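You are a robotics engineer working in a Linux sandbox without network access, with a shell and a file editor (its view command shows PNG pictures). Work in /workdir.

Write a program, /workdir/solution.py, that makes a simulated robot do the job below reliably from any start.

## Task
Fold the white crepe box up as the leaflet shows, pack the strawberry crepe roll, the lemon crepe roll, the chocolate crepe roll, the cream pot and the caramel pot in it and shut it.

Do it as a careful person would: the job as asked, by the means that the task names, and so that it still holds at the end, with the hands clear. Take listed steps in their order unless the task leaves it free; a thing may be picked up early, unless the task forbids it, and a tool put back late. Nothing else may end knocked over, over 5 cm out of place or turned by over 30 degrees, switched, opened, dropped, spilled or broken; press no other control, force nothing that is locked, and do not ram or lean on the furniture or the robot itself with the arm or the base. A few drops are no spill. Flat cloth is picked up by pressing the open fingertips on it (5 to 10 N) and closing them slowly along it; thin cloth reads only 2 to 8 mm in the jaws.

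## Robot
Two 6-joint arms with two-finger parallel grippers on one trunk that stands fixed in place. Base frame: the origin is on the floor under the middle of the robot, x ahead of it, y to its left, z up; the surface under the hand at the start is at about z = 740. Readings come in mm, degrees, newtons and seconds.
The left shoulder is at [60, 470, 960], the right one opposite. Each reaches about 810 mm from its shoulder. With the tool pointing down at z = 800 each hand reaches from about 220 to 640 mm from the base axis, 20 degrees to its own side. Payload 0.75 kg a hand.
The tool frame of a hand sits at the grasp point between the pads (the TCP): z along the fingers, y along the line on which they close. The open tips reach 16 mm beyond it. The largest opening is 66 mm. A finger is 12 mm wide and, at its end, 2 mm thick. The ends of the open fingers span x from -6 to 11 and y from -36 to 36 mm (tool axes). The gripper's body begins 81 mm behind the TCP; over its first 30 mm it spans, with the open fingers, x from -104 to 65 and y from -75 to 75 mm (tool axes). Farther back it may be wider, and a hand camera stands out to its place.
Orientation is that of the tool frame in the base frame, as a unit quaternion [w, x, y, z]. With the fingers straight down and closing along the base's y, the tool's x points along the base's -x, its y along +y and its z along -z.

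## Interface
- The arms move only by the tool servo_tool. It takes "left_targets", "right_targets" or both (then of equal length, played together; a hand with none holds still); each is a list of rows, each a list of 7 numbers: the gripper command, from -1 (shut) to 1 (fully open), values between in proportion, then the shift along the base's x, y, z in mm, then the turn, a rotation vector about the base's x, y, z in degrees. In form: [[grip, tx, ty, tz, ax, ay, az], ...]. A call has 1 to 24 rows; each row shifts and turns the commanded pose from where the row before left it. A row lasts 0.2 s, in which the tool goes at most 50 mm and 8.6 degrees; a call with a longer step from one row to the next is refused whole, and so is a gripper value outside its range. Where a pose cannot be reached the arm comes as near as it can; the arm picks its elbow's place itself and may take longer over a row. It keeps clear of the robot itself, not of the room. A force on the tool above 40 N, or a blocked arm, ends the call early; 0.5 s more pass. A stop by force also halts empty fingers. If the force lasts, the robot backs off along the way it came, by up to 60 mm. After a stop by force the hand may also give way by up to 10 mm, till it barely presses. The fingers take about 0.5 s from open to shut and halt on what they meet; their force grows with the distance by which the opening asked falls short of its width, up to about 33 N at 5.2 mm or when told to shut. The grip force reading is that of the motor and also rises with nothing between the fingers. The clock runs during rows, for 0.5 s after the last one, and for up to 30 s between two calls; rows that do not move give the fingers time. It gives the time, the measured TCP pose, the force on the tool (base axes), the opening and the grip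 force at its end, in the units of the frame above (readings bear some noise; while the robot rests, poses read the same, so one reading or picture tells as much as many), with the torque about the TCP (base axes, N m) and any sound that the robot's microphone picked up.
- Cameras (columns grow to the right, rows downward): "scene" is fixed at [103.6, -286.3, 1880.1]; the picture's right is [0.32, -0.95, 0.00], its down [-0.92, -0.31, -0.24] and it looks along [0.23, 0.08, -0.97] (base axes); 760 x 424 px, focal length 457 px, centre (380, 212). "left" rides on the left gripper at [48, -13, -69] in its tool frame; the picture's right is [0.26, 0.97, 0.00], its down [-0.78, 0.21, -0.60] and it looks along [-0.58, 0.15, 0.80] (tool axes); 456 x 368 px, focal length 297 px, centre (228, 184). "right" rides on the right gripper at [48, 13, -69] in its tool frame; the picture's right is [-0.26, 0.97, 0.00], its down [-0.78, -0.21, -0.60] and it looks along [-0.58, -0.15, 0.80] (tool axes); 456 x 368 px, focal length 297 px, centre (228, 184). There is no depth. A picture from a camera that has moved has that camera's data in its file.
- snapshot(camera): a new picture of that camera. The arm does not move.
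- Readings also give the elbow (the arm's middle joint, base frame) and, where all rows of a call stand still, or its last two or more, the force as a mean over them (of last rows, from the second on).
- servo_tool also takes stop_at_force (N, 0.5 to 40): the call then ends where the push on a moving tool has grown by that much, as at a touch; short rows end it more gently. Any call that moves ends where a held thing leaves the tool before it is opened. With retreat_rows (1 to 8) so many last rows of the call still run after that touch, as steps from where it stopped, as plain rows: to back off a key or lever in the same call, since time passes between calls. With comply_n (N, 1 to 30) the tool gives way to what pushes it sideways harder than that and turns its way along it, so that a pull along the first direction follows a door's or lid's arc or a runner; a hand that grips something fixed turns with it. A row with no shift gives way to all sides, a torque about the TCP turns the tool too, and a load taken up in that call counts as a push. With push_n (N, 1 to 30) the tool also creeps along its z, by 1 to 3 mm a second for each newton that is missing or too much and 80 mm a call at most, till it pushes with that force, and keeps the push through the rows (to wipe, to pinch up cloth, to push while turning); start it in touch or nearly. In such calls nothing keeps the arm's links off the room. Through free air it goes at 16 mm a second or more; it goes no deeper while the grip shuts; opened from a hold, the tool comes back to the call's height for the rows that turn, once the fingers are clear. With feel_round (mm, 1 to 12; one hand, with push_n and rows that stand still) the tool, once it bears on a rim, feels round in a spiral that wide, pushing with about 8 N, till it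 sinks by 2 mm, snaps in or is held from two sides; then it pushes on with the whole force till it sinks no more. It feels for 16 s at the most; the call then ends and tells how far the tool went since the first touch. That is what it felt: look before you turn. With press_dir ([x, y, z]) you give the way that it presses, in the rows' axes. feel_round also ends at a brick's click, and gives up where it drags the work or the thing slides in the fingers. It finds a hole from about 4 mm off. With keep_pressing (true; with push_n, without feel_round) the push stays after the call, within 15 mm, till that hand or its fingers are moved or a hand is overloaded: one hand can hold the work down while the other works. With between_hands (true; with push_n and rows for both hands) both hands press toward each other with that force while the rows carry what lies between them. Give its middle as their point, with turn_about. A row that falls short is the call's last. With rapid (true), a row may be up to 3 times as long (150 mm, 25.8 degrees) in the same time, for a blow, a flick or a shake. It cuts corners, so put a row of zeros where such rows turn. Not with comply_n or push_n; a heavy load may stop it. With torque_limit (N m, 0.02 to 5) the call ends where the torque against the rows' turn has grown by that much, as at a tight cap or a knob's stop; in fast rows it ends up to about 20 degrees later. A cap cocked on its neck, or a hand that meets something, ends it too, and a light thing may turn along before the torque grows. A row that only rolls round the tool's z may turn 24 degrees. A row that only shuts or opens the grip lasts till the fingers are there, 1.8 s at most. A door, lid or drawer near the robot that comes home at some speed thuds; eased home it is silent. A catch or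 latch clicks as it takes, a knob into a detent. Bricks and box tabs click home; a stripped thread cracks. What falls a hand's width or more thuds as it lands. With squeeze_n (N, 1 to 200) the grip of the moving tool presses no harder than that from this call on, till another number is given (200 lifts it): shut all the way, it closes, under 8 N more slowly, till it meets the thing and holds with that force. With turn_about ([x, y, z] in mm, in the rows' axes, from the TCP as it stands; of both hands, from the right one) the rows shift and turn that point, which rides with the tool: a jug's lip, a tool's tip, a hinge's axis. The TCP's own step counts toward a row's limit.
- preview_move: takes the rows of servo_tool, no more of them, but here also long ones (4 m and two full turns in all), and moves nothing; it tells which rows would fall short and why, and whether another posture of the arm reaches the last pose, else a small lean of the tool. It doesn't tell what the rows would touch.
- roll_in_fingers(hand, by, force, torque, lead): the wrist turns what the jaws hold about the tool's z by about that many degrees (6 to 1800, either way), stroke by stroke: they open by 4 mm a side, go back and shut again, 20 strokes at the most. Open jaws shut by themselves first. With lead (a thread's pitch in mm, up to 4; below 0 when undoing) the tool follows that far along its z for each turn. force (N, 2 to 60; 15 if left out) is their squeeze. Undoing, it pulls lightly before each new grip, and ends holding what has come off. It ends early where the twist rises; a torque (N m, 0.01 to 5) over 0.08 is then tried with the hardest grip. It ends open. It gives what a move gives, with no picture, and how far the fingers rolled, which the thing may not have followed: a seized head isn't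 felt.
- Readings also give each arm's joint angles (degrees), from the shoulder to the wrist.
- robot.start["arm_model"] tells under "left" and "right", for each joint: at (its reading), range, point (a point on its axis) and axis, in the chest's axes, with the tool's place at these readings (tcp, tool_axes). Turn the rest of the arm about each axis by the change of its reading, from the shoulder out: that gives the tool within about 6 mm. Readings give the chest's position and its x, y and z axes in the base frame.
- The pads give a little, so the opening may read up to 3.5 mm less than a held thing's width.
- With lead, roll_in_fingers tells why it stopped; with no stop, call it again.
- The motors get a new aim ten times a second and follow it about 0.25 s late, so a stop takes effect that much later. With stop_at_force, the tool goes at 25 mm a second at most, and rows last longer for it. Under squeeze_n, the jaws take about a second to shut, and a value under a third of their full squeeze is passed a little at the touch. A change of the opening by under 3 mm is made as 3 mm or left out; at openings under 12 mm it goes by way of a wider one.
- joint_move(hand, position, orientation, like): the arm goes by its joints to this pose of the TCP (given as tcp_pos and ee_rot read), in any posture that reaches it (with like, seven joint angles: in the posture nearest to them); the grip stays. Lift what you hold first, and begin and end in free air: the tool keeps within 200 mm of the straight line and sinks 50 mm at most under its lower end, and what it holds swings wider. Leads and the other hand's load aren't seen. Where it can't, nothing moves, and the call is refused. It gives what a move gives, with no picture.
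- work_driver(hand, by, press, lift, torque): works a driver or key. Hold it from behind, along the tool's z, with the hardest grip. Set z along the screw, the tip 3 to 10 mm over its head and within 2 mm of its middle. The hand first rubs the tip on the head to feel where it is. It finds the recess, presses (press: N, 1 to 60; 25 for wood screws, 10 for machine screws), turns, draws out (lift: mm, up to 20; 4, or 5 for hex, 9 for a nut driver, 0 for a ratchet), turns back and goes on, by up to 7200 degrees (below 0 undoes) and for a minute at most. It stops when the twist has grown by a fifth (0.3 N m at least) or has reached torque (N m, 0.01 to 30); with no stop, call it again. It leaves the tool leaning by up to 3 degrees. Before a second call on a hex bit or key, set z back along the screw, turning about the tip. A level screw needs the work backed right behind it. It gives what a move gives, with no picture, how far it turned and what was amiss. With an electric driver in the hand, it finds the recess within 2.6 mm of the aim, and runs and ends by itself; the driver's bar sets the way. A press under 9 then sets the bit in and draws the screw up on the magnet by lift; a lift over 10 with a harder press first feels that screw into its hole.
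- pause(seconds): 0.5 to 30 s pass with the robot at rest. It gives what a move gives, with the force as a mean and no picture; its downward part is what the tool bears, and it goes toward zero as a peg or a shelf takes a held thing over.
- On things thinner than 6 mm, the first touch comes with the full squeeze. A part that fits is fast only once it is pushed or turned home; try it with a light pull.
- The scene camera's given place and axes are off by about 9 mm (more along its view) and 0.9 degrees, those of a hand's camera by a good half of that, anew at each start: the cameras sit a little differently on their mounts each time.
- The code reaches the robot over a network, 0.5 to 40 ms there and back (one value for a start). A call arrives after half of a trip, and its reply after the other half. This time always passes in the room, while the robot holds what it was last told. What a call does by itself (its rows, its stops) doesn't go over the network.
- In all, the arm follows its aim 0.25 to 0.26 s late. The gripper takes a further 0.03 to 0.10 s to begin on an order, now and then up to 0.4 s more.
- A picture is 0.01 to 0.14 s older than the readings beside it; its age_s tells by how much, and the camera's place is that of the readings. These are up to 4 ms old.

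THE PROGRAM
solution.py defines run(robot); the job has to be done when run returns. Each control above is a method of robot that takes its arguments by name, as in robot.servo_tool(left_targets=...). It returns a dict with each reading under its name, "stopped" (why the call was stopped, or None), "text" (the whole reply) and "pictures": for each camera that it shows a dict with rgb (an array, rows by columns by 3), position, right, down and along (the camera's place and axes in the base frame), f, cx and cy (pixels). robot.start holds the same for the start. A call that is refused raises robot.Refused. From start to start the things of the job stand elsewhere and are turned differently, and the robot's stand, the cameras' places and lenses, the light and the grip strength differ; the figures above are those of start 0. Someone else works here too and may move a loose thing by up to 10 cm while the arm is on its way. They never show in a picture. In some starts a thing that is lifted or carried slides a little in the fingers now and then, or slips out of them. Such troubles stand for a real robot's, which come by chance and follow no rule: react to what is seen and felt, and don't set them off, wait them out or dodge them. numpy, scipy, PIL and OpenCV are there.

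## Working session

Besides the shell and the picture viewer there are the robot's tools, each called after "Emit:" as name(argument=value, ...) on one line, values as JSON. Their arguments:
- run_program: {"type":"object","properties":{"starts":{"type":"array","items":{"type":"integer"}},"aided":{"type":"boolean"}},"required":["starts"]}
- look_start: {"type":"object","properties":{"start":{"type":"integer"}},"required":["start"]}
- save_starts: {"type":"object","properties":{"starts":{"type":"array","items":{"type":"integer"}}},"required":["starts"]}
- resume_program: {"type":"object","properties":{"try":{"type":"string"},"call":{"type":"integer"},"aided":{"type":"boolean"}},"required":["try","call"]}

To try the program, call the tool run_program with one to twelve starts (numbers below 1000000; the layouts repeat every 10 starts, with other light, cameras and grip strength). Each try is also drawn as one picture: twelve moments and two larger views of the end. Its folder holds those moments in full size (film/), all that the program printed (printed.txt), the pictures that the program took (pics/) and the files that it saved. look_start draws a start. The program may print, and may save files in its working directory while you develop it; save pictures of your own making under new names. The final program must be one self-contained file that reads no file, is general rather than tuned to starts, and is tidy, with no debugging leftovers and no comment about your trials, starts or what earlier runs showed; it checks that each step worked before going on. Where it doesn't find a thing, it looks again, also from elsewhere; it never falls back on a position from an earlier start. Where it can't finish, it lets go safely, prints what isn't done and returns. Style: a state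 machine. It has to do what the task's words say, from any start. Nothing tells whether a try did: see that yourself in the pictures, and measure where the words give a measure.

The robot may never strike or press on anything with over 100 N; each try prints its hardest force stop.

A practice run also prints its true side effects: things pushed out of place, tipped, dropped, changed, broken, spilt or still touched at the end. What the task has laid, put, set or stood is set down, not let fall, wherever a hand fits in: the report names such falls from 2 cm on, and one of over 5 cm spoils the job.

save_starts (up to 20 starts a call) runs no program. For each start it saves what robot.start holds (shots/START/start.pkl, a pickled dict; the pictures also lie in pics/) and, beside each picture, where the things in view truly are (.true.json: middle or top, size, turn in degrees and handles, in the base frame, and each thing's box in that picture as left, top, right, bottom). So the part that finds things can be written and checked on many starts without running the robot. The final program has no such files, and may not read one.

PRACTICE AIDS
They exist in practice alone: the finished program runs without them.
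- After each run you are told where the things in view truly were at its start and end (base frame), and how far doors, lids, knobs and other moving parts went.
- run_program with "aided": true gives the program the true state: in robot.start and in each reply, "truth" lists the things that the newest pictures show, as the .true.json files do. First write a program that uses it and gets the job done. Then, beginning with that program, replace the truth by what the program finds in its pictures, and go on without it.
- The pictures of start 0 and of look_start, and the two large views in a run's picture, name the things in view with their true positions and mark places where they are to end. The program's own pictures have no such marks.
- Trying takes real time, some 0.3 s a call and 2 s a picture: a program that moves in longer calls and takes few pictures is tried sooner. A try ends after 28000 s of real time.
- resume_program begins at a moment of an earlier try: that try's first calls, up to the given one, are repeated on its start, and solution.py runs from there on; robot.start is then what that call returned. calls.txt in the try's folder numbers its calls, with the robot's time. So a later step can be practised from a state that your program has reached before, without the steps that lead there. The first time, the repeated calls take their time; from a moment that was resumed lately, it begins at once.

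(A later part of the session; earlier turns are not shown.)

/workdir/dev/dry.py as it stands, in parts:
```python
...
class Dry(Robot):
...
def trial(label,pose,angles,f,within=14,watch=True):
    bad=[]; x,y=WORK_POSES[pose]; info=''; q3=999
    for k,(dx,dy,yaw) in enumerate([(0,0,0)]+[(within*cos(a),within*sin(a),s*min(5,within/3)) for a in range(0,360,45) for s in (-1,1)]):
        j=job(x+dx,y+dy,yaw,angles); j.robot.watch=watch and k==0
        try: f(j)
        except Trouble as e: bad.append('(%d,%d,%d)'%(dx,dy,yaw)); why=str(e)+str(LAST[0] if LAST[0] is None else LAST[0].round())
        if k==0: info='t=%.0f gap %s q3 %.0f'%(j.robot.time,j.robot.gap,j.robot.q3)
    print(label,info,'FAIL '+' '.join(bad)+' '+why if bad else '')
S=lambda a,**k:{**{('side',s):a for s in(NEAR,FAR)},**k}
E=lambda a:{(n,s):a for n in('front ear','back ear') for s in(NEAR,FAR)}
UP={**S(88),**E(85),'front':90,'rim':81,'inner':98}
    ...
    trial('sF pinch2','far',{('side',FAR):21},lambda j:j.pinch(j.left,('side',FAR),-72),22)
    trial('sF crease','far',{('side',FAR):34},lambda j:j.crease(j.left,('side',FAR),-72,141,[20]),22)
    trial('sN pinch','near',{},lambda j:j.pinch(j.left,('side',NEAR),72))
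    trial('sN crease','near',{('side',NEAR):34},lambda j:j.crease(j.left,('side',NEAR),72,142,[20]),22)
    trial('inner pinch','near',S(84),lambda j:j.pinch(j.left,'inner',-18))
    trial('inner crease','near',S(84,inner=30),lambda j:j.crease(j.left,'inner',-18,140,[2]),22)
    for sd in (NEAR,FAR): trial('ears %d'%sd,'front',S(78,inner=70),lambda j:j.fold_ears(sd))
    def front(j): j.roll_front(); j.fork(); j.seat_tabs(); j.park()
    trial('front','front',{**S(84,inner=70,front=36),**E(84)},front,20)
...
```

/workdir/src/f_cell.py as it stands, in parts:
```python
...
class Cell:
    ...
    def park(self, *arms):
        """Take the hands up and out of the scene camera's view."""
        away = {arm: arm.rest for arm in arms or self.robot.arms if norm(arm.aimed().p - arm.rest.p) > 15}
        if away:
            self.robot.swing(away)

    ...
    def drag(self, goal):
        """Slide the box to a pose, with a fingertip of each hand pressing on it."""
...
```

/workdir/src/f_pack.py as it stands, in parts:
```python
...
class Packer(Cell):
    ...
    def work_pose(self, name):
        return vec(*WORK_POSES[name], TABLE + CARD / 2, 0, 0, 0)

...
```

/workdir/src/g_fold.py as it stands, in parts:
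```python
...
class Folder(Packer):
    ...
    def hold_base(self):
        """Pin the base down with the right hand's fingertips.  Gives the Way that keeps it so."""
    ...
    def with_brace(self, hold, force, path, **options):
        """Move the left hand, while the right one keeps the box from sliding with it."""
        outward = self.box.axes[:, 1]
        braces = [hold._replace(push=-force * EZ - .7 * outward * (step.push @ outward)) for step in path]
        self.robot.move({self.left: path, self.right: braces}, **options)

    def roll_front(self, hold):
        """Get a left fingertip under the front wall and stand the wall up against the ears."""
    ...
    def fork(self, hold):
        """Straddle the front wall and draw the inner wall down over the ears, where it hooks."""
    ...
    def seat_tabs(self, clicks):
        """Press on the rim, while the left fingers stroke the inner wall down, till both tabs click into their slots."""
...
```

```bash
cd /workdir; cat src/f_pack* src/j_job*
```

```text
# ----------------------------------------------------------------------------------- packing

PAD = TIP - vec(0, 0, 6)        # the point between the pads that is brought to an item's middle
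GENTLE = 3.5                    # the squeeze for soft things
WORK_POSES = {'far': (365, 140), 'near': (405, 125), 'front': (368, 0), 'lid': (400, -15)}

Grasp = namedtuple('Grasp', 'cost arm heading along across')
Grasp.__doc__ = """A way to hold an item: the hand's turn from the item's length, and its leans."""


def grasp_way(grasp, item, place, yaw):
    axes = turn(EZ * (yaw + grasp.heading)) @ turn(EY * grasp.along) @ turn(EX * grasp.across) @ DOWN
    return way(place + EZ * abs(grasp.across) / 4, axes, PAD, min(OPEN, item.width + 24))


def viewpoint(target):
    """The Way from which the hand's camera has a good view of what it is about to take."""
    return Way(target.p + target.R @ vec(40, 0, -105), target.R, OPEN)


class Packer(Cell):
    """Finding, carrying and packing the rolls and pots."""

    def __init__(self, link):
        super().__init__(link)
        self.items = make_items()
        self.slots = {}
        self.chart = self.bare = self.overhead = self.clutter = None

    def draw(self, view, middle, half, step):
        return Chart(view, self.greys[view.arm], middle, half, step)

    def sight(self, arm, item, middle, half=150, least=.42):
        """Look for an item round a place with a hand's camera."""
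        return self.draw(self.view(arm), middle, (half, half), 2).find(item, least)

    def recall(self, item):
        """Where an item was last seen from near by: the box's walls or the robot may hide it from the scene camera."""
        if item.berth:
            return self.box.at(*item.berth[:2], CARD + 12), self.box.pose[5] + item.berth[2]
        return item.seen

    def seek(self, item):
        """Look for an item with the hands' cameras, from over the box and from all along the table."""
        spots = [self.box.pose[:2], (350, -480), (350, 480), (560, -430), (560, 430), (420, -250), (420, 250), (560, 0)]
        if item.place is not None:
            spots.sort(key=lambda spot: norm(spot - item.place[:2]))
        for x, y in spots:
            arm = self.left if y > 0 else self.right
            self.robot.swing({arm: Way(vec(x - 110, y + 40 * arm.side, TABLE + 220), leaning(arm, 0, 10, EY), OPEN)})
            item.seen = self.sight(arm, item, vec(min(x, 530), y, TABLE + 12), 260, .55)
            self.park(arm)
            if item.seen:
                return item.seen
        raise Trouble(f'the {item.name} is not to be seen')

    def take_stock(self):
        """Find the box, the items, the bare table and what else stands on it."""
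        self.park()
        self.overhead = self.look()
        chart = self.draw(self.overhead, vec(490, 0, TABLE + 12), (300, 720), 3)
        for item in self.items:
            known = self.recall(item)
            found = chart.find(item, .7 if known else .5, item.absent)
            if found and not (known and norm(found[0] - known[0]) < 20):
                item.seen, item.berth, known = None, None, found
            item.place, item.yaw = known or self.seek(item)
            self.book(item)
        self.chart = self.draw(self.overhead, vec(540, 0, TABLE), (360, 720), 3)
        self.bare = self.chart.bare(np.array([(x, y, 0) for x in range(340, 560, 30) for y in range(-480, 481, 30)]))
        points = self.chart.points
        known = self.bare | (points[..., 0] < CLEAR_X + 60) | (off_blank(points, [self.box.pose]) < 20)
        for item in self.items:
            known |= self.off_item(points, item) < 25
        known = cv2.morphologyEx(known.astype(np.uint8), cv2.MORPH_CLOSE, np.ones((9, 9)))
        self.clutter = np.clip(1 - cv2.distanceTransform(known, cv2.DIST_L2, 3) * chart.step / 25, 0, 1)

    @staticmethod
    def off_item(points, item):
        gaps = points[..., None, :2] - item.spine(item.place, item.yaw)[:, :2]
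        return np.linalg.norm(gaps, axis=-1).min(-1) - item.width / 2

    def work_pose(self, name):
        return vec(*WORK_POSES[name], TABLE + CARD / 2, 0, 0, 0)

    def sweep(self, names):
        """The poses that the box passes on its way to these work poses."""
        stops = [self.box.pose] + [self.work_pose(name) for name in names]
        return [a + (b - a) * t for a, b in zip(stops, stops[1:]) for t in np.linspace(0, 1, 5)]

    def off_walls(self, points):
        """How far inside the box's walls these points are, at the least."""
        local = (points - self.box.pose[:3]) @ self.box.axes + 1.5 * EY
        return 98 - np.abs(local[:, :2]).max()

    def in_box(self, item):
        return self.box['front'] > 80 and self.off_walls(item.spine(item.place, item.yaw)) > item.width / 2 - 6

    def book(self, item):
        """Note where in the box an item lies, if it does."""
        local = (item.place - self.box.pose[:3]) @ self.box.axes
        item.berth = (*local[:2], item.yaw - self.box.pose[5]) if self.in_box(item) else None

    def obstacles(self, item):
        """Points on the tops of the box and of the other items."""
        points = [shift + np.linspace(a, b, 14) @ R.T for name, (shift, R) in self.box.frames().items()
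                  for a, b in zip(PANELS[name].outline, np.roll(PANELS[name].outline, 1, 0))]
        ring = np.array([(cos(angle), sin(angle), 0) for angle in range(0, 360, 30)])
        for other in self.items:
            if other is not item:
                points += [point + 9 * EZ + ring * (other.width / 2 - 2) for point in other.spine(other.place, other.yaw)]
        points = np.vstack(points)
        return points[points[:, 2] > TABLE + 8]

    def crowding(self, arm, target, obstacles):
        """How near the hand comes to other things at a Way: 0 if they are far, infinite if it can't go there."""
        q = arm.reach(target)
        if q is None:
            return np.inf
        parts = arm.solids(q, target.grip)[:-2]
        gap = min(solid.distance((obstacles - origin) @ axes).min() for solid, origin, axes in parts)
        corners = np.vstack([origin + solid.corners @ axes.T for solid, origin, axes in parts[:len(BODY)]])
        if gap < 2 or corners[:, 2].min() < TABLE + 15:
            return np.inf
        behind = self.overhead.ground(self.overhead.project(corners), TABLE)
        low = corners[:, 2] < TABLE + 220
        return max(0, 10 - gap) / 4 + max(0, 38 - q[2]) / 10 + (q[5] / 170) ** 2 + .7 * np.sum(self.chart.at(self.clutter, behind) * low)

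    def grasps(self, item, skews, obstacles):
        """The ways to take an item where it lies, best first."""
        headings = [(heading, 0) for heading in range(0, 360, 20)] if item.round else [
            (flip + skew, skew) for flip in (0, 180) for skew in skews]
        found = []
        for arm in self.robot.arms:
            for (heading, skew), along, across in product(headings, range(-40, 41, 10), (0,) if item.round else (0, -10, 10)):
                grasp = Grasp((along / 25) ** 2 + (across / 10) ** 2 + (skew / 15) ** 2, arm, heading, along, across)
                target = grasp_way(grasp, item, item.place, item.yaw)
                if all(arm.reach(pose) is not None for pose in (target, viewpoint(target), drawn_in(viewpoint(target)))):
                    found.append(grasp._replace(cost=grasp.cost + self.crowding(arm, target, obstacles)))
        return sorted((grasp for grasp in found if grasp.cost < np.inf), key=lambda grasp: grasp.cost)

    @staticmethod
    def route(start, end, obstacles):
        """Ways from one to the other that keep a held item just clear of what is below it."""
        bends = np.array([start.p, drawn_in(start).p, drawn_in(end).p, end.p])
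        marks = np.r_[0, np.cumsum(np.linalg.norm(np.diff(bends, axis=0), axis=1) + 1e-3)]
        swing, path = turn_vector(end.R @ start.R.T), []
        for t in np.linspace(0, 1, int(marks[-1] / 40) + 3):
            p = vec(*(np.interp(t * marks[-1], marks, column) for column in bends.T))
            below = obstacles[np.linalg.norm(obstacles[:, :2] - p[:2], axis=1) < 140, 2]
            p[2] = start.p[2] + below.max(initial=TABLE + 8) + 12 - TABLE
            path.append(Way(p, turn(swing * t) @ start.R))
        return path

    def plan(self, item, goals, skews=(0,)):
        """The best grasp, and the turn of the hand's heading, for bringing an item to one of these (cost, place, yaw)."""
        obstacles, best = self.obstacles(item), (np.inf, None)
        for grasp in self.grasps(item, skews, obstacles)[:60]:
            start = grasp_way(grasp, item, item.place, item.yaw)
            for cost, place, yaw in goals:
                for heading in range(0, 360, 30 if item.round else 180):
                    if grasp.cost + cost >= best[0]:
                        continue
                    end = grasp_way(grasp._replace(heading=heading), item, place, yaw)._replace(grip=item.width + 10)
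                    total = grasp.cost + cost + self.crowding(grasp.arm, end, obstacles)
                    if total < best[0] and grasp.arm.follows([start, *self.route(start, end, obstacles), end]):
                        best = (total, (grasp, heading, place, yaw))
        return best[1]

    def approach(self, item, grasp):
        """Bring the open fingers round an item, looking at it twice on the way.  Gives whether it lay as planned."""
        robot, arm = self.robot, grasp.arm
        above = viewpoint(grasp_way(grasp, item, item.place, item.yaw))
        robot.swing({arm: drawn_in(above)})
        robot.move({arm: above})
        item.berth, item.seen = None, self.sight(arm, item, item.place)
        if not item.seen:
            item.absent.append(item.place)
        elif norm(item.seen[0] - item.place) < 25 and abs(sin(item.seen[1] - item.yaw)) < .25:
            item.place, item.yaw = item.seen[0], item.yaw + wrap(2 * (item.seen[1] - item.yaw)) / 2
            target = grasp_way(grasp, item, item.place, item.yaw)
            if self.crowding(arm, target, self.obstacles(item)) < np.inf:
                robot.move({arm: target._replace(p=target.p - 32 * target.R[:, 2])})
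                robot.settle(arm, within=1.2)
                item.seen, found = None, self.sight(arm, item, item.place, 90)
                if found and norm(found[0] - item.place) < 25 and abs(sin(found[1] - item.yaw)) < .3:
                    robot.move({arm: target}, speed=7)
                    robot.settle(arm, within=1.5)
                    return True
        robot.move({arm: [above, drawn_in(above)]})
        return False

    def carry(self, item, grasp, heading, place, yaw):
        """Take an item to a place and set it down there, unless it turns out to lie elsewhere."""
        robot, arm = self.robot, grasp.arm
        if not self.approach(item, grasp):
            return
        robot.set_grip(arm, 0, 6, squeeze_n=GENTLE)
        self.note(arm, [], 'held %s' % item.name)
        obstacles, held = self.obstacles(item), arm.opening
        if abs(held - item.width) > 9:
            raise Trouble(f'the fingers have missed the {item.name}')
        end = grasp_way(grasp._replace(heading=heading), item, place + 1.5 * EZ, yaw)._replace(grip=None)
        path = self.route(arm.aimed(), end, obstacles)
        self.load = (arm, arm.aimed().p[2])
        robot.move({arm: path[0]}, speed=10, holding=True)
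        robot.move({arm: path[1:]}, speed=20, holding=True)
        if arm.opening < held - 6:
            raise Slipped(f'the {item.name} has left the fingers')
        robot.move({arm: end._replace(p=end.p + 26 * EZ)}, speed=12, holding=True)
        robot.settle(arm, within=1.2)
        robot.move({arm: end}, speed=6, holding=True)
        robot.set_grip(arm, held + 11, 3, squeeze_n=200)
        self.load = None
        self.note(arm, [], 'set down')
        above = viewpoint(end)
        robot.move({arm: [end._replace(p=end.p + 70 * EZ), drawn_in(above._replace(p=above.p + 20 * EZ))]}, speed=18)
        item.absent, item.seen = [], self.sight(arm, item, place)
        item.place, item.yaw = item.seen or (place, yaw)
        if item.seen:
            self.book(item)

    def set_aside(self, item, poses):
        """Move an item to a bare spot within easy reach, out of the way of the box at these poses."""
        room = cv2.distanceTransform(self.bare.astype(np.uint8), cv2.DIST_L2, 3) * self.chart.step
        goals = []
        for x, y, yaw in product(range(300, 661, 20), range(-640, 641, 20), (0,) if item.round else (0, 30, 60, 90, 120, 150)):
            place = vec(x, y, TABLE + 12)
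            spine = item.spine(place, yaw)
            free = self.chart.at(room, spine).min() - item.width / 2
            if free > 6:
                free = min(free, off_blank(spine, poses).min() - item.width / 2 - 28)
            if free > 6:
                far = max(0, norm(place[:2] - vec(60, 470 * np.sign(y))) - 480)
                goals.append((norm(place - item.place) / 200 + far / 25 + max(0, 22 - free) / 6, place, yaw))
        plan = self.plan(item, sorted(goals, key=lambda goal: goal[0])[:25], (0, -15, 15, -30, 30))
        if not plan:
            item.absent.append(item.place)
            raise Trouble(f'there is no way to move the {item.name}')
        self.carry(item, *plan)

    def clear_way(self, names):
        """Move aside what lies where the box is to be worked on."""
        for _ in range(3 * len(self.items)):
            self.take_stock()
            poses = self.sweep(names)
            room = {item: off_blank(item.spine(item.place, item.yaw), poses[1:]).min() - item.width / 2
                    for item in self.items if not self.in_box(item)}
            if min(room.values(), default=np.inf) > 20:
                return
            self.set_aside(min(room, key=room.get), poses)
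        raise Trouble('the table round the box does not get clear')

    def shift_box(self, name, within=14):
        """Have the box at one of its work poses, with a clear table round it."""
        goal, within = self.work_pose(name), max(9, within - 6 * self.setbacks)
        for _ in range(4):
            if norm(self.box.pose[:2] - goal[:2]) < within and abs(self.box.pose[5]) < min(within / 3, 5):
                return
            self.clear_way([name])
            self.drag(goal)
        raise Trouble('the box does not slide into place')

    def slot(self, item):
        """Places for an item in the box, as (cost, place, yaw): the rolls side by side, the pots in a row at their ends."""
        if not self.slots:
            side = np.sign(sum(other.place[1] for other in self.items if other.round)) or 1
            rows = [(x, -28 * side) for x in (50, 0, -50)] + [(x, 64 * side) for x in (31, -31)]
            self.slots = dict(zip(self.items, rows))
        packed, goals = [other for other in self.items if self.in_box(other)], []
        middle, axes = self.box.at(0, -1.5, CARD + 12), self.box.axes
        for x, y, yaw in product(range(-70, 71, 5), range(-70, 71, 5), (90,) if item.round else (90, 0)):
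            place, yaw = middle + axes @ vec(x, y, 0), self.box.pose[5] + yaw
            spine = item.spine(place, yaw)
            free = min([self.off_walls(spine)] + [self.off_item(spine, other).min() for other in packed]) - item.width / 2
            if free > 3:
                goals.append((norm(vec(x, y) - self.slots[item]) / 25 + max(0, 9 - free) / 4 + abs(cos(yaw)), place, yaw))
        return sorted(goals, key=lambda goal: goal[0])[:6]

    def pack(self, item):
        plan = self.plan(item, self.slot(item))
        if plan and plan[0].cost < 6:
            self.carry(item, *plan)
        else:
            self.set_aside(item, [self.box.pose])
# --------------------------------------------------------------------------------------- job

class Job(Closer):
    """The state machine.  Each state does one piece of work, checks it and names the next state."""

    clicks = 0          # the clicks that were heard before the front wall went up
    interrupted = None  # the state to go back to after a recovery

    def survey(self):
        self.choose_rests()
        self.park()
        scene = self.find_blank()
        if cos(self.box.pose[5]) < 0:
            self.robot.mirror()
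            self.choose_rests()
            scene = self.find_blank()
        self.box.pose[5] = wrap(self.box.pose[5])
        self.calibrate(scene)
        return 'make_room'

    def make_room(self):
        self.clear_way(list(WORK_POSES))
        return 'far_side'

    def raise_wall(self, name, pose, along, bend, seconds, enough):
        """Take a wall one stage further up.  Gives whether it stands."""
        if self.box[name] < enough:
            self.shift_box(pose, 22 if self.box[name] > 5 else 14)
            if self.box[name] < 27:
                self.pinch(self.left, name, along)
            else:
                self.crease(self.left, name, along, bend, seconds)
        return self.box[name] >= enough

    def far_side(self):
        return 'near_side' if self.raise_wall(('side', FAR), 'far', -72, 141, 20, 72) else 'far_side'

    def near_side(self):
        return 'inner_wall' if self.raise_wall(('side', NEAR), 'near', 72, 142, 20, 72) else 'near_side'

    def inner_wall(self):
        return 'ears' if self.raise_wall('inner', 'near', -18, 140, 2, 55) else 'inner_wall'

    def ears(self):
        for side in (NEAR, FAR):
            if min(self.box[name, side] for name in ('front ear', 'back ear')) < 65:
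                self.shift_box('front')
                self.fold_ears(side)
                return 'ears'
        return 'front_wall'

    def front_wall(self):
        if self.box['front'] < 80:
            self.clicks = self.robot.clicks
        if self.robot.clicks == self.clicks:
            self.shift_box('front')
            hold = self.hold_base()
            if self.box['front'] < 80:
                self.roll_front(hold)
            self.fork(hold)
            self.seat_tabs(self.clicks)
        self.park()
        if self.robot.clicks > self.clicks:
            self.box = self.box.folded({(name, side): 89 for name in ('side', 'front ear') for side in (NEAR, FAR)})
            self.unsure = [[LATCHED] + FRONT_STATES[1:]]
        self.look()
        if self.robot.clicks == self.clicks or self.box['front'] < 80:
            raise Trouble('the front wall has not latched')
        return 'lid_edges'

    def lid_edges(self):
        for name, along, bend, enough in ((('wing', NEAR), -30, 170, 87), (('wing', FAR), 30, 170, 87), ('flap', 0, 125, 55)):
            if self.box[name] < enough:
                self.shift_box('lid', 22 if self.box['wing', NEAR] > 5 else 14)
                self.park(self.left)
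                if self.box[name] < 30:
                    self.pinch(self.right, name, along)
                else:
                    self.hem(self.right, name, along, bend)
                return 'lid_edges'
        return 'packing'

    def packing(self):
        self.take_stock()
        for item in self.items:
            if not self.in_box(item):
                self.pack(item)
                return 'packing'
        return 'lid_up'

    def lid_up(self):
        if self.box['back'] + self.box['lid'] > 11:
            return 'lid_over'
        self.shift_box('lid', 22)
        self.hold_rim()
        self.lift_lid()
        self.park(self.right)
        self.look()
        return 'lid_up'

    def lid_over(self):
        if self.left.pose().p[2] > TABLE + 100:
            self.hold_rim()
        self.push_lid()
        self.tuck_flap()
        self.park()
        self.robot.wait(5)
        self.box = self.box.folded({'back': 88, 'lid': 93, 'flap': 86})
        self.look()
        if self.box['back'] + self.box['lid'] < 172:
            raise Trouble('the lid has not stayed shut')
        return 'done'

    def recover(self):
        self.let_go()
        self.park()
        if self.interrupted != 'survey':
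            try:
                self.look()
            except Trouble:
                self.robot.swing({arm: Way(vec(330, 170 * arm.side, 980), DOWN) for arm in self.robot.arms})
                self.look(*self.robot.arms)
        return self.interrupted

    def run(self, state='survey'):
        visits, troubles = Counter(), Counter()
        while state != 'done' and visits[state] < 40 and troubles[state] < 7:
            visits[state] += 1
            self.setbacks = troubles[state]
            try:
                state = self.step(state)
            except Trouble as trouble:
                print(f'{state}: {trouble}')
                troubles[state] += 1
                if state != 'recover':
                    state, self.interrupted = 'recover', state
        if state != 'done':
            with suppress(Trouble):
                self.let_go()
                self.park()
            print(f'Not done: stopped at {state}.')

    def step(self, state):
        return getattr(self, state)()
```

```bash
cd /workdir; cat src/g_fold* src/h_lid*
```

```text
# ----------------------------------------------------------------------------------- folding

def lasting(bend):
    """The fold that a fresh crease keeps after it has been bent this far."""
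    return max(0.0, .58 * (bend - 15.5))


def spring(bend, kept=0.0):
    """The moment, in N mm, with which a wall's crease resists at this bend."""
    return 6 * max(0.0, bend - max(kept, lasting(bend)))


LANE = 45.0         # how far beyond the box's middle the front wall is worked on
FRONT = ['front', 'rim', 'inner']
LATCHED = {'front': 90, 'rim': 86, 'inner': 93}
HOOKED = {'front': 90, 'rim': 72, 'inner': 107}
FRONT_STATES = [HOOKED] + [{'front': front, 'rim': rim, 'inner': inner} for front in range(30, 67, 3)
                            for rim, inner in ((0, 65), (0, 75), (25, 76), (42, 73))]


class Folder(Packer):
    """The ways of folding one crease."""

    def flip_for(self, arm, ways):
        """Which finger (+1 or -1) to use so that the arm reaches ways(finger) with the least wrist roll."""
        rolls = {}
        for flip in (1, -1):
            joints = [arm.reach(target) for target in ways(flip)]
            if all(q is not None for q in joints):
                rolls[flip] = max(abs(q[5]) for q in joints)
        if not rolls:
            raise Trouble('the box is out of reach')
        return min(rolls, key=rolls.get)

    def bear_down(self, arm, target, most=32):
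        """Land on a Way and press on it as hard as the force limit allows.  Gives its height error."""
        self.robot.move({arm: target._replace(push=-13 * EZ)}, speed=2.5)
        more = np.sqrt(max(0, most ** 2 - norm(arm.force[:2]) ** 2)) - arm.force[2]
        self.robot.move({arm: [target._replace(push=-np.clip(13 + share * more, 13, 30) * EZ) for share in (.5, 1)]})
        return arm.pose().p[2] - target.p[2]

    def press_harder(self, arm, most=36):
        """Add to a downward push till the force reading is this high."""
        for _ in range(3):
            more = np.sqrt(max(0, most ** 2 - norm(arm.force[:2]) ** 2)) - arm.force[2]
            if more > 1.5:
                change = arm.lag(arm.aim, -.7 * min(more, 12) * EZ) - arm.lag(arm.aim, ZERO)
                self.robot.play({arm: [(arm.aim + change * share, arm.grip, arm.push) for share in (.5, 1, 1)]})

    def pinch(self, arm, name, along):
        """Raise a low panel: one fingertip holds its crease down, the other takes its edge round."""
        robot, low, roll = self.robot, self.box[name] < 13, 50
        start = self.box[name] if self.box[name] > 6 else 0
        flat = self.box.hinge(name, 0)
        span, rise = np.array([flat.out, flat.up]) @ (self.box.lip(name, start) - flat.origin)
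        foot, top = -min(5 if name == 'inner' else 10, OPEN - 5 - span), CARD / 2 - 1
        wide, hover, push = min(OPEN, span - foot + 7), 1.1 if low else 6, -23 * EZ - 2 * flat.out
        tilt = atan2(CARD - hover, wide)

        def at(flip, lean, opening=wide, height=0.0, grip=None, push=None):
            flat = self.box.hinge(name, 0)
            place = flat.origin + flat.axis * along + flat.out * foot + flat.up * (top + height)
            axes = turn(flat.axis * (lean - tilt)) @ tool_axes(-flat.up, flat.out * flip)
            return way(place, axes, finger_tip(-flip, opening), opening if grip is None else grip, push)

        def close(lean, opening):
            """Shut the fingers on the edge.  Gives their opening and where the inner one has come to stand."""
            robot.move({arm: at(flip, lean, opening, grip=span - 5, push=push)}, speed=1.3, hold=4, squeeze_n=11)
            self.note(arm, name, 'squeezed %.1f %.1f' % (arm.place(finger_tip(-flip, arm.opening))[2], arm.place(finger_tip(flip, arm.opening))[2]))
            if arm.opening < span - 3.5:
                raise Slipped('the fingers have missed the edge')
            return arm.opening, (arm.place(finger_tip(-flip, arm.opening)) - self.box.hinge(name, 0).origin) @ flat.out

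        def rolled(lean, share=1.0):
            inset = max(0, held + 1 - span)
            opening = held - inset * (1 - cos(lean)) - inset * sin(lean) * (rise + inset * sin(lean) / 2) / span
            return at(flip, lean, opening, grip=min(span, opening) - 5, push=push * share)

        flip = self.flip_for(arm, lambda flip: [at(flip, 0), at(flip, roll), at(flip, 0, height=90)])
        above = lambda: at(flip, 0, height=70 + rise / 2)
        if norm(arm.aimed().p - above().p) > 30:
            robot.swing({arm: above()})
            self.look(arm)
        robot.move({arm: at(flip, 0, height=9)}, speed=15)
        robot.settle(arm)
        self.unsure = [between(name, max(0, start - 6), .6 * start + 50)]
        if low:
            # Rock the hand from one fingertip to the other, to feel the tilt at which both are down.
            robot.move({arm: at(flip, 2.5, push=-18 * EZ)}, speed=2.5)
            inner = arm.place(finger_tip(-flip, wide))[2]
            robot.move({arm: at(flip, -2.5, height=2, push=-18 * EZ)}, spin=2)
            tilt = min(4.5, atan2(inner - arm.place(finger_tip(flip, wide))[2] - hover, wide))
            robot.move({arm: at(flip, 0, height=3)})
        top += self.bear_down(arm, at(flip, 0), 29)
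        self.note(arm, name, 'landed %.1f %.1f' % (arm.place(finger_tip(-flip, wide))[2], arm.place(finger_tip(flip, wide))[2]))
        lean = 0
        try:
            held, foot = close(0, span - foot)
            if low:
                # Let the outer fingertip down onto the table beside the edge, to grip as far down as can be.
                robot.move({arm: at(flip, -2, held, .8, held - 1, -20 * EZ)}, hold=2)
                held, foot = close(-1, held)
            lean = 20
            robot.move({arm: [rolled(step) for step in np.r_[np.arange(2.5, roll, 5), roll]]}, spin=8.3, holding=True)
            self.note(arm, name, 'rolled')
            lean = max(0, lasting(start + roll) - start)
            robot.move({arm: [rolled(step, .5) for step in np.linspace(roll, lean, 8)[1:]]}, holding=True)
        except Slipped:
            pass
        robot.move({arm: at(flip, lean, arm.opening, 3, arm.grip)})
        robot.move({arm: at(flip, lean, arm.opening, 6, wide)}, hold=1, squeeze_n=200)
        robot.move({arm: [at(flip, lean / 2, height=14), above()]}, speed=18)
        self.look(arm)

    def crease(self, arm, name, along, bend, seconds):
        """Take a raised panel by its faces, bend it well over and hold it there."""
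        robot, start = self.robot, self.box[name]
        press = -EZ * (.6 if name == 'inner' else 1)
        depth = min(self.box.lip(name, start)[2] - TABLE - 2, self.box.lip(name, 90)[2] - TABLE - 22)

        def at(flip, angle, height=0.0, wide=0.0, grip=None, push=None):
            flat = self.box.hinge(name, 0)
            axes = turn(flat.axis * max(0, angle - 90)) @ tool_axes(-flat.up, flat.out * flip)
            edge = self.box.lip(name, angle) + flat.axis * along + flat.up * height
            slant = min(angle, 90)
            opening = (depth * cos(slant) + CARD) / sin(slant)
            return way(edge, axes, finger_tip(flip, opening) - EZ * depth, opening + wide if grip is None else grip, push)

        flip = self.flip_for(arm, lambda flip: [at(flip, start), at(flip, bend), at(flip, start, 90)])
        robot.swing({arm: at(flip, start, 85, 16)})
        self.look(arm)
        robot.move({arm: at(flip, start, 25, 16)}, speed=15)
        robot.settle(arm)
        robot.move({arm: at(flip, start, 1, 16)}, speed=6)
        half, self.unsure = max(start, 45), [between(name, start - 8, 105)]
        robot.move({arm: [at(flip, angle, 0, -7, push=8 * press) for angle in np.linspace(start, half, 5)]}, squeeze_n=18)
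        robot.move({arm: [at(flip, angle, 0, -7, push=8 * press) for angle in np.linspace(half, 90, 9)]}, hold=1, squeeze_n=200)
        self.note(arm, name, 'closed')
        over = np.linspace(90, bend, 13)
        robot.move({arm: [at(flip, angle, grip=0, push=np.interp(angle, (90, bend), (8, 15)) * press) for angle in over[1:]]})
        self.note(arm, name, 'bent')
        robot.wait(seconds)
        self.note(arm, name, 'held')
        if arm.opening > .8:
            self.unsure = [between(name, 58 if name == 'inner' else 74, 92)]
        robot.move({arm: [at(flip, angle, grip=0, push=5 * press) for angle in over[-2::-1]]})
        robot.move({arm: at(flip, 90, grip=36)}, hold=2)
        robot.move({arm: at(flip, 90, 80, grip=36)})
        self.look(arm)

    def hem(self, arm, name, along, bend, seconds=0):
        """Fold a raised panel nearly flat: one fingertip holds the card inside it, the other finger closes over it."""
        robot, start = self.robot, self.box[name]
        flat = self.box.hinge(name, 0)
        plane = np.array([flat.out, flat.up])
        lip = lambda angle: plane @ (self.box.lip(name, angle) - flat.origin)
        inset = min(OPEN - 5 - lip(start)[0], max(18, (4 - lip(bend) @ vec(cos(50), sin(50))) / cos(50)))
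        foot = vec(-inset, CARD / 2 - 1)
        bend = next(angle for angle in np.arange(bend, 90, -1) if (lip(angle) - foot) @ vec(cos(50), sin(50)) > 3)

        def at(flip, angle, height=0.0, wide=0.0, push=None):
            flat = self.box.hinge(name, 0)
            lean = np.interp(angle, (max(start, 60), 140), (0, 50))
            closing, rising = vec(cos(lean), sin(lean)), vec(-sin(lean), cos(lean))
            face = lip(angle) - np.linspace(0, 40, 41)[:, None] * vec(cos(angle), sin(angle)) - foot
            opening = max(face[face @ rising >= 0] @ closing)
            axes = turn(flat.axis * lean) @ tool_axes(-flat.up, flat.out * flip)
            place = flat.origin + flat.axis * along + flat.out * foot[0] + flat.up * (foot[1] + height)
            opening = min(OPEN, opening + wide)
            return way(place, axes, finger_tip(-flip, opening), opening, push)

        flip = self.flip_for(arm, lambda flip: [at(flip, start), at(flip, bend), at(flip, start, 90)])
        robot.swing({arm: at(flip, start, 100, 12)})
        self.look(arm)
        robot.move({arm: at(flip, start, 9, 12)}, speed=15)
        robot.settle(arm)
        robot.move({arm: at(flip, start, 0, 12, -13 * EZ)}, speed=2.5)
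        self.unsure = [between(name, start - 8, 115)]
        self.note(arm, name, 'landed inset %d bend %d' % (inset, bend))
        robot.move({arm: [at(flip, angle, 0, -2.5, -16 * EZ) for angle in np.arange(start, bend, 4)]}, squeeze_n=20)
        robot.move({arm: at(flip, bend, 0, -3, -16 * EZ)}, hold=3)
        self.note(arm, name, 'flat')
        if seconds:
            robot.wait(seconds)
        robot.move({arm: [at(flip, angle, 0, 2, -8 * EZ) for angle in np.linspace(bend, 75, 12)]}, squeeze_n=200)
        robot.move({arm: [at(flip, 75, 4, 12), at(flip, 75, 100, 12)]}, speed=18)
        self.look(arm)

    def fold_ears(self, side, bend=160):
        """Take both ears of a side wall by their faces and bend each well in, while the other holds the box."""
        robot, ears = self.robot, {self.left: ('front ear', side), self.right: ('back ear', side)}
        starts, tilt = {arm: self.box[name] for arm, name in ears.items()}, 15 if side == NEAR else 2

        def at(arm, angle, height=0.0, grip=None):
            box = self.box.folded({('side', side): 90})
            hinge = box.hinge(ears[arm], angle)
            axes = tool_axes(hinge.out * sin(tilt) - EZ * cos(tilt), side * np.cross(hinge.out, EZ))
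            return way(hinge.origin + hinge.out * 45 + EZ * (8 + height), axes, grip=grip)

        robot.swing({arm: at(arm, starts[arm], 60, 50) for arm in ears})
        self.look(*ears)
        robot.move({arm: at(arm, starts[arm]) for arm in ears}, speed=15)
        robot.settle(*ears)
        self.unsure = [between(name, 0, 104) for name in ears.values()]
        robot.move({arm: at(arm, starts[arm], grip=0) for arm in ears}, hold=3, squeeze_n=200)
        for arm, name in ears.items():
            robot.move({arm: [at(arm, angle) for angle in np.linspace(starts[arm], bend, 21)[1:]]}, spin=8, hold=4)
            self.note(arm, name, 'bent')
            robot.move({arm: [at(arm, angle) for angle in np.linspace(bend, 86, 11)[1:]]}, spin=8)
        robot.move({arm: at(arm, 86, grip=30) for arm in ears}, hold=2)
        robot.move({arm: at(arm, 86, 65) for arm in ears}, speed=18)
        self.look(*ears)

    def hold_base(self):
        """Pin the base down with the right hand's fingertips.  Gives the Way that keeps it so."""
        arm, up = self.right, self.box.axes
        axes = up @ leaning(arm, 0, 33, EY)
        at = lambda height: way(self.box.at(LANE, -20, CARD + height), axes, grip=0)
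        self.robot.swing({arm: at(90)})
        self.robot.move({arm: at(9)}, speed=15)
        self.robot.settle(arm)
        self.bear_down(arm, at(-1))
        arm.aim, arm.sense = arm.read + arm.offset, np.zeros(6)
        return arm.aimed()

    def with_brace(self, hold, force, path, **options):
        """Move the left hand, while the right one keeps the box from sliding with it."""
        outward = self.box.axes[:, 1]
        braces = [hold._replace(push=-force * EZ - .7 * outward * (step.push @ outward)) for step in path]
        self.robot.move({self.left: path, self.right: braces}, **options)

    def roll_front(self, hold):
        """Get a left fingertip under the front wall and stand the wall up against the ears."""
        robot, box, arm = self.robot, self.box, self.left
        outward = box.axes[:, 1]

        def along(angle):
            return outward * cos(angle) + EZ * sin(angle)

        def lower_tip(place, lean, opening=OPEN, grip=OPEN, push=ZERO):
            return way(place, tool_axes(-along(90 - lean), outward), finger_tip(1, opening), grip, push)

        def on_wall(angle, radius, proud):
            return box.at(LANE, 106.5, CARD / 2) + along(angle) * radius + along(angle - 90) * proud

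        play = partial(self.with_brace, hold, 27)
        robot.swing({arm: lower_tip(on_wall(box['front'], 72, 6) + along(45) * 85, 45)})
        self.look(arm)
        if box['front'] < 22:
            start, self.unsure = box['front'], [between('front', 0, 50)]
            robot.move({arm: lower_tip(on_wall(start, 70, -7), 45)}, speed=15)
            robot.settle(arm)
            play([lower_tip(on_wall(start, radius, 1), 45, push=-3 * EZ) for radius in (66, 57)], speed=3)
            self.note(arm, FRONT, 'under')
            lift = lambda angle, kept: lower_tip(on_wall(angle, 55.5, .3), 45, push=along(angle + 115) * spring(angle, kept) / 50)
            play([lift(angle, 0) for angle in np.arange(start + 5, 76, 5)])
            self.note(arm, FRONT, 'lifted')
            play([lift(angle, 34) for angle in np.arange(69, 38, -6)] + [lower_tip(on_wall(30, 72, 6), 50)], speed=8)
            self.look(arm)
            if box['front'] < 22:
                raise Trouble('the front wall has not come up')
        kept, self.unsure = box['front'], [FRONT_STATES]
        play([lower_tip(on_wall(kept, radius, 7), 52) for radius in (68, 43)], speed=8)
        robot.settle(arm)
        self.note(arm, FRONT, 'in')
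        press = lambda angle: along(angle + 95) * spring(angle, kept) / 44
        play([lower_tip(on_wall(angle, 43, 1.6), np.interp(angle, (50, 90), (52, 42)), push=press(angle))
              for angle in np.linspace(kept, 90, 16)[1:]])
        self.note(arm, FRONT, 'up')

    def fork(self, hold):
        """Straddle the front wall and draw the inner wall down over the ears, where it hooks."""
        robot, box, arm = self.robot, self.box, self.left
        outward = box.axes[:, 1]
        start = min(box['rim'] + box['inner'], 116)

        def at(total, slack=0.0, down=7.0):
            rim = np.interp(total, (start, 135, 180), (min(box['rim'], 42), 10, 58))
            inner = box.folded({'front': 90, 'rim': rim, 'inner': total - rim}).point('inner', LANE, 166.3 + 40, -CARD / 2)
            outer = box.at(LANE, 106.5 + CARD / 2, min(45, inner[2] - TABLE))
            opening, closing = min(OPEN, norm(outer - inner) + slack), unit(outer - inner)
            push = -outward * np.interp(total, (70, 100, 120), (4, 1.5, 0)) - EZ * np.interp(total, (start, start + 35), (1, down))
            along = box.axes @ turn(EY * np.interp(total, (125, 175), (0, 21))) @ -EZ
            return way(outer, tool_axes(along - closing * (closing @ along), closing), finger_tip(1, opening), opening, push)

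        play, self.unsure = partial(self.with_brace, hold, 22), [FRONT_STATES]
        if box['front'] > 80:
            over = at(180, 28, 0)
            robot.swing({arm: over._replace(p=over.p + 80 * EZ)})
            play([over], speed=10)
        else:
            play([at(start, 14)], speed=4)
            for a, b in ((start, 120), (120, 150), (150, 175)):
                play([at(total) for total in np.linspace(a, b, 9)], speed=4, spin=3)
                self.note(arm, FRONT, 'fork %d' % b)
        play([at(180, down=2)._replace(grip=0)], hold=6, squeeze_n=12)
        self.note(arm, FRONT, 'shut')

    def seat_tabs(self, clicks):
        """Press on the rim, while the left fingers stroke the inner wall down, till both tabs click into their slots."""
        robot, box, arm, left = self.robot, self.box, self.right, self.left
        axes, fork = box.axes @ leaning(arm, 0, 62, EY), left.aimed()
        at = lambda back, height: way(box.at(-62, 101 - back, 60 + height), axes, TIP - vec(0, 8.5, 20), grip=0)
        self.rise(arm, by=50)
        robot.move({arm: [at(60, 30), at(0, 12)]}, speed=20)
        robot.settle(arm)
        self.note(arm, FRONT, 'above %.1f' % left.opening)
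        self.bear_down(arm, at(0, -2), most=33)
        for opening in (0, 0, 0, 14):
            self.press_harder(arm, 35)
            stroke = fork.p * vec(1, 1, 0) + EZ * max(left.pose().p[2] - 7, TABLE + 26)
            robot.move({left: Way(stroke, fork.R, opening, -16 * EZ * (opening == 0))}, speed=1.5, hold=8)
            self.note(arm, FRONT, 'pressed %.1f %s %.1f' % (left.opening, left.force, left.place()[2]))
            if robot.clicks > clicks + 1:
                break
        robot.set_grip(left, 40, 4, squeeze_n=200)
        robot.move({arm: [at(0, 10), at(30, 40), at(130, 70)], left: [Way(fork.p + EZ * up, fork.R) for up in (20, 50, 80)]})
# --------------------------------------------------------------------------------------- lid

LID_HINGE, LID_LENGTH = -159.8, 202.8
LID_STATES = [{'back': back, 'lid': lid} for back in (*range(4, 85, 5), 88) for lid in range(2, 96, 7) if abs(back - lid) < 40]


def share(total, lever):
    """How the back wall's and the lid's creases share a bend, under a push this far up the lid."""
    lids = np.linspace(0, 90, 181)
    backs = np.minimum(90, (1 + 53.3 * cos(lids) / lever) * (lids + 21.4) - 21.4)
    backs = np.minimum(backs, 2.5 * lids)
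    lid = np.interp(total, backs + lids, lids)
    return {'back': total - lid, 'lid': lid}


class Closer(Folder):
    """Raising and shutting the lid."""

    def hold_rim(self):
        """Pin the box down by the top of its front wall, with the left hand out of the lid's way."""
        arm = self.left
        at = lambda height: way(self.box.at(0, 104.5, 57.5 + height), self.box.axes @ leaning(arm, 0, 42, EY), grip=0)
        self.robot.swing({arm: at(70)})
        self.look(arm)
        self.robot.move({arm: at(10)}, speed=15)
        self.robot.settle(arm)
        self.bear_down(arm, at(0), most=26)
        self.note(arm, [], 'rim')

    def lift_lid(self, total=74):
        """Take the lid up by a wing, so that it stays clear of the table."""
        robot, arm, wing = self.robot, self.right, ('wing', NEAR)

        def at(angle, back=0.0, grip=None):
            box = self.box.folded(share(angle, 135))
            hinge, ahead = box.hinge(wing), box.hinge('lid').out
            axes = tool_axes(-hinge.out * cos(35) - ahead * sin(35), -hinge.up)
            return way(hinge.origin + ahead * 35 + hinge.out * 24 - axes[:, 2] * back, axes, grip=grip)

        start = self.box['back'] + self.box['lid']
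        robot.swing({arm: at(start, 80, 40)})
        self.look(arm)
        robot.move({arm: at(start, 0, 40)}, speed=15)
        robot.settle(arm)
        robot.move({arm: at(start, grip=0)}, hold=5, squeeze_n=8)
        self.note(arm, LID, 'gripped')
        self.unsure = [[{'back': back, 'lid': lid} for back in range(0, 25, 3) for lid in range(0, 19, 3)]]
        for a, b in ((start, 30), (30, 55), (55, total)):
            robot.move({arm: [at(angle) for angle in np.linspace(a, b, 7)[1:]]}, holding=True)
            self.note(arm, LID, 'lifted %d' % b)
        kept = {name: lasting(bend) for name, bend in share(total, 135).items()}
        rest = sum(kept.values())
        robot.move({arm: [at(angle) for angle in np.linspace(total, rest, 12)[1:]]}, holding=True)
        robot.move({arm: at(rest, grip=40)}, hold=1, squeeze_n=200)
        robot.move({arm: at(rest, 80)})
        self.box = self.box.folded(kept)
        self.note(arm, LID, 'let go')

    def push_lid(self, total=150):
        """Push the lid over from behind, low down so that the back wall leads and the wings go in."""
        robot, arm = self.robot, self.right
        start = self.box['back'] + self.box['lid']

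        def at(angle, off=0.0):
            lever = np.interp(angle, (50, 65, 80, 95), (188, 135, 90, 60))
            box = self.box.folded(share(angle, lever) if angle > start else {})
            axes = box.axes @ leaning(arm, 0, np.interp(angle, (90, 150), (55, 40)), EY)
            return way(box.point('lid', -20, LID_HINGE - lever, -CARD / 2 - 1 - off), axes, grip=0)

        under = at(start, 18)
        outside = under._replace(p=under.p - 70 * self.box.axes[:, 1] + 20 * EZ)
        robot.swing({arm: outside._replace(p=outside.p + 110 * EZ)})
        robot.move({arm: [outside, under]}, speed=18)
        robot.settle(arm)
        self.note(arm, LID, 'under')
        self.unsure = [LID_STATES]
        for a, b in ((start + 5, max(start + 10, 95)), (max(start + 10, 95), 135), (135, total)):
            robot.move({arm: [at(angle) for angle in np.linspace(a, b, 9)]}, speed=12)
            self.note(arm, LID, 'pushed %d' % b)
        self.box['back'], self.box['lid'] = 90, total - 90

    def brace_back(self):
        """Stand one right fingertip on the table, with the other behind the top of the back wall."""
        robot, arm, box = self.robot, self.right, self.box
        axes = box.axes @ leaning(arm, 0, 45, EY)
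        at = lambda off, height: way(box.at(-20, -113.5 - off, 45 + height), axes, finger_tip(1, 62), 62)
        now = arm.aimed()
        robot.move({arm: [now._replace(p=now.p - now.R[:, 2] * 45), at(25, 60), at(3, 10)]}, speed=18)
        robot.settle(arm)
        self.bear_down(arm, at(0, 0), most=26)
        self.note(arm, LID, 'braced')

    def tuck_flap(self):
        """With one left finger on the lid and one on its flap, steer the flap in behind the front wall."""
        robot, arm = self.robot, self.left
        ahead = self.box.axes[:, 1]

        def at(total, flap, radius, height=0.0, push=ZERO):
            box = self.box.folded({'back': 87, 'lid': total - 87, 'flap': flap})
            top = box.point('lid', 0, LID_HINGE - 175, -CARD / 2)
            face = box.point('flap', 0, LID_HINGE - LID_LENGTH - radius, -CARD / 2)
            closing, opening = unit(face - top), norm(face - top)
            return way(top + EZ * height, tool_axes(-EZ + closing * closing[2], closing), finger_tip(-1, opening), opening, push)

        start = min(self.box['flap'], 60) - 12
        now = arm.aimed()
        robot.move({arm: [now._replace(p=now.p + 10 * EZ), now._replace(p=now.p + 70 * ahead + 40 * EZ),
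                          at(163, start, 34, 110)._replace(p=at(163, start, 34, 110).p + 40 * ahead), at(163, start, 34, 75)]})
        robot.settle(arm)
        self.note(arm, LID, 'over')
        robot.move({arm: at(163, start, 34)}, speed=10)
        self.note(arm, LID, 'on')
        self.brace_back()
        for a, b in ((start, 80), (80, 112)):
            robot.move({arm: [at(163, flap, np.interp(flap, (start, 112), (34, 28)), push=-ahead * max(0, flap - 60) / 14)
                              for flap in np.linspace(a, b, 7)[1:]]}, speed=4, spin=3)
            self.note(arm, LID, 'flap %d' % b)
        robot.move({arm: [at(total, 110, 28, push=-3.5 * ahead) for total in np.linspace(163, 171.5, 5)[1:]]}, speed=5)
        self.note(arm, LID, 'down')
        robot.move({arm: [at(171.5, flap, 28) for flap in np.linspace(110, 45, 8)[1:]]}, speed=5)
        self.note(arm, LID, 'released')
        robot.move({arm: [at(total, 25, 30, push=-4 * EZ) for total in (173, 176, 178)]}, speed=5)
        self.note(arm, LID, 'pressed')
        robot.move({arm: at(180, 25, 30, push=-8 * EZ)}, speed=2.5, hold=2)
        self.note(arm, LID, 'home')
        self.rise(arm, self.right, by=50)
        self.note(arm, LID, 'off')


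LID = ['back', 'lid', 'flap', ('wing', NEAR), ('wing', FAR)]
```

```bash
cd /workdir; python3 - <<'E'
s=open('dev/dry.py').read()
s=s.replace(",141,[20])",",141,20)").replace(",142,[20])",",142,20)").replace(",140,[2])",",140,2)")
s=s.replace("def front(j): j.roll_front(); j.fork(); j.seat_tabs(); j.park()","def front(j): h=j.hold_base(); j.roll_front(h); j.fork(h); j.seat_tabs(0); j.park()\n    def hooked(j): h=j.hold_base(); j.fork(h); j.seat_tabs(0); j.park()\n    trial('hooked','front',{**S(88),**E(86),**HOOKED},hooked,14)\n    trial('drag','front',{},lambda j:j.drag(j.work_pose('far')),40)\n    trial('drag2','front',UP,lambda j:j.drag(j.work_pose('lid')),20)")
open('dev/dry.py','w').write(s)
E
cat dev/core.py | head -40; cat dev/load.py; time python3 dev/dry.py; cat tmp/sum.sh; cat tmp/lg.py
```

```text
import sys; sys.path.insert(0,'/workdir/dev')
import load as _l; _l.load(globals())
import pickle,time
np.set_printoptions(precision=1,suppress=True,linewidth=200)
def draw(view,box,scale=1):
    im=cv2.resize(view.rgb[:,:,::-1],None,fx=scale,fy=scale,interpolation=cv2.INTER_CUBIC if scale>1 else cv2.INTER_AREA)
    for u in view.outline(box).pixels: cv2.circle(im,tuple(np.round((u+.5)*scale*4-2).astype(int)),3,(0,0,255),-1,cv2.LINE_AA,2)
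    return im
def sheet(ims,cols,path='/workdir/tmp/m1.png'):
    h=max(i.shape[0] for i in ims);w=max(i.shape[1] for i in ims); M=np.zeros(((len(ims)+cols-1)//cols*h,cols*w,3),np.uint8)
    for k,i in enumerate(ims): r,c=divmod(k,cols); M[r*h:r*h+i.shape[0],c*w:c*w+i.shape[1]]=i
    cv2.imwrite(path,M)
class Fake:
    def __init__(s,start): s.start=start; s.pictures=start['pictures']
    def snapshot(s,camera): return {'pictures':s.pictures}
def cloud(parts):
    out=[]
    for solid,o,A in parts:
        c=solid.corners; P=np.vstack([c]+[(c[i]*(1-t)+c[k]*t)[None] for i in range(len(c)) for k in range(i) for t in (.25,.5,.75)])
        out.append(P@A.T+o)
    return np.vstack(out)
def gap(pa,pb):
    ca,cb=cloud(pa),cloud(pb)
    return min(min(s.distance((cb-o)@A).min() for s,o,A in pa),min(s.distance((ca-o)@A).min() for s,o,A in pb))
import glob,os
def source():
    return '\n\n'.join(open(f).read() for f in sorted(glob.glob('/workdir/src/[a-z]_*.py')))
def load(ns):
    for f in sorted(glob.glob('/workdir/src/[a-z]_*.py')): exec(compile(open(f).read(),f,'exec'),ns)
sF pinch t=25 gap (999, 0) q3 74 
sF pinch2 t=21 gap (999, 0) q3 78 
sF crease t=40 gap (999, 0) q3 77 
sN pinch t=25 gap (999, 0) q3 86 
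sN crease t=40 gap (999, 0) q3 74 
inner pinch t=24 gap (999, 0) q3 90 
inner crease t=21 gap (999, 0) q3 82 
ears -1 t=27 gap (3, 'fold_ears') q3 99 
ears 1 t=27 gap (18, 'fold_ears') q3 54 
#!/bin/bash
# summary of the newest run (or run $1)
N=${1:-$(ls -d /workdir/runs/* | xargs -n1 basename | cut -d_ -f1 | sort -n | tail -1)}
for R in /workdir/runs/${N}_*; do echo "## $(basename $R)"; python3 - $R <<'P'
import sys,re,itertools
L=open(sys.argv[1]+'/log.txt').read().split('\n')
st=[l.split() for l in L if l.startswith('== ')]
print(' '.join(f'{k}x{len(g)}@{g[0][3]}' for k,g in ((k,list(g)) for k,g in itertools.groupby(st,key=lambda s:s[1]))))
for i,l in enumerate(L):
    if l.startswith('TROUBLE'): print('  ',l[8:70],'|',L[i+2][:110])
    if l.startswith(('Not done','Traceback')) or 'Error' in l: print('  ',l[:150])
    if '] END' in l: print('  ',l[:260])
A=[l[7:] for l in L if l.startswith('ASSIST')]
if A: print('   assist',len(A),'; '.join(A)[:200])
P
done
import sys,re
# lg.py run from to [regex]
run,a,b=sys.argv[1],int(sys.argv[2]),int(sys.argv[3]); pat=sys.argv[4] if len(sys.argv)>4 else '.'; keep=sys.argv[5].split(',') if len(sys.argv)>5 else None
n=0
for l in open(f'/workdir/runs/{run}/log.txt'):
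    m=re.match(r'\[(\d+)|== \w+ call (\d+)',l)
    if m: n=int(m[1] or m[2])
    if a<=n<=b and re.search(pat,l):
        l=re.sub(r'ex \[[^]]*\]','',l.rstrip()); l=re.sub(r', 74\d\.0\]',']',l); l=re.sub(r'\.0\b','',l)
        if keep is not None: l=re.sub(r' (\w+)=\S+',lambda m:m[0] if m[1] in keep else '',l)
        l=re.sub(r'(?<=\d\d)\.\d?(?=[ \]])','',l)
        print(re.sub(r'\[ ','[',re.sub(r' +',' ',l))[:200])Traceback (most recent call last):
  File "/workdir/dev/dry.py", line 52, in <module>
    trial('hooked','front',{**S(88),**E(86),**HOOKED},hooked,14)
    ~~~~~^^^^^^^^^^^^^^^^^^^^^^^^^^^^^^^^^^^^^^^^^^^^^^^^^^^^^^^
  File "/workdir/dev/dry.py", line 33, in trial
    try: f(j)
         ~^^^
  File "/workdir/dev/dry.py", line 51, in hooked
    def hooked(j): h=j.hold_base(); j.fork(h); j.seat_tabs(0); j.park()
                                    ~~~~~~^^^
  File "/workdir/src/g_fold.py", line 296, in fork
    play([at(180, down=2)._replace(grip=0)], hold=6, squeeze_n=12)
    ~~~~^^^^^^^^^^^^^^^^^^^^^^^^^^^^^^^^^^^^^^^^^^^^^^^^^^^^^^^^^^
TypeError: Folder.with_brace() got multiple values for argument 'hold'

real	0m6.846s
user	0m6.945s
sys	0m0.044s
```

```bash
cd /workdir; python3 - <<'E'
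s=open('src/g_fold.py').read()
s=s.replace("def with_brace(self, hold, force","def with_brace(self, pin, force").replace("braces = [hold._replace","braces = [pin._replace").replace("def roll_front(self, hold)","def roll_front(self, pin)").replace("partial(self.with_brace, hold,","partial(self.with_brace, pin,").replace("def fork(self, hold)","def fork(self, pin)")
open('src/g_fold.py','w').write(s)
s=open('src/j_job.py').read()
s=s.replace("hold = self.hold_base()","pin = self.hold_base()").replace("self.roll_front(hold)","self.roll_front(pin)").replace("self.fork(hold)","self.fork(pin)")
open('src/j_job.py','w').write(s)
E
time python3 dev/dry.py | tail -n +10; python3 -m pyflakes --version 2>&1 | head -1
```

```text
hooked t=64 gap (13, 'bear_down') q3 44 FAIL (14,0,-4) (0,-14,-4) (9,-9,-4) the left arm does not reach [438.  75. 852.]None
drag t=16 gap (999, 0) q3 75 
drag2 t=12 gap (999, 0) q3 91 
front t=76 gap (13, 'bear_down') q3 49 FAIL (20,0,-5) (0,-20,-5) (14,-14,-5) the left arm does not reach [444.  82. 774.][41. 70. 29. 12. 97. 36.]
('wing', -1) pinch t=18 gap (999, 0) q3 122 
('wing', -1) hem t=22 gap (999, 0) q3 90 
('wing', 1) pinch t=18 gap (999, 0) q3 79 
('wing', 1) hem t=22 gap (999, 0) q3 85 FAIL (22,0,5) (-22,0,5) (-15,-15,5) (0,-22,5) (15,-15,5) the right arm does not reach [ 518. -310.  763.][ 23.  33. 111. -47.  12. -28.]
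flap pinch t=16 gap (999, 0) q3 119 
flap hem t=18 gap (999, 0) q3 102 
lift t=29 gap (999, 0) q3 74 
shut t=58 gap (69, 'tuck_flap') q3 70 
reshut t=54 gap (69, 'tuck_flap') q3 70 
python3.13: No module named pyflakes
real	0m19.549s
user	0m19.722s
sys	0m0.028s
```

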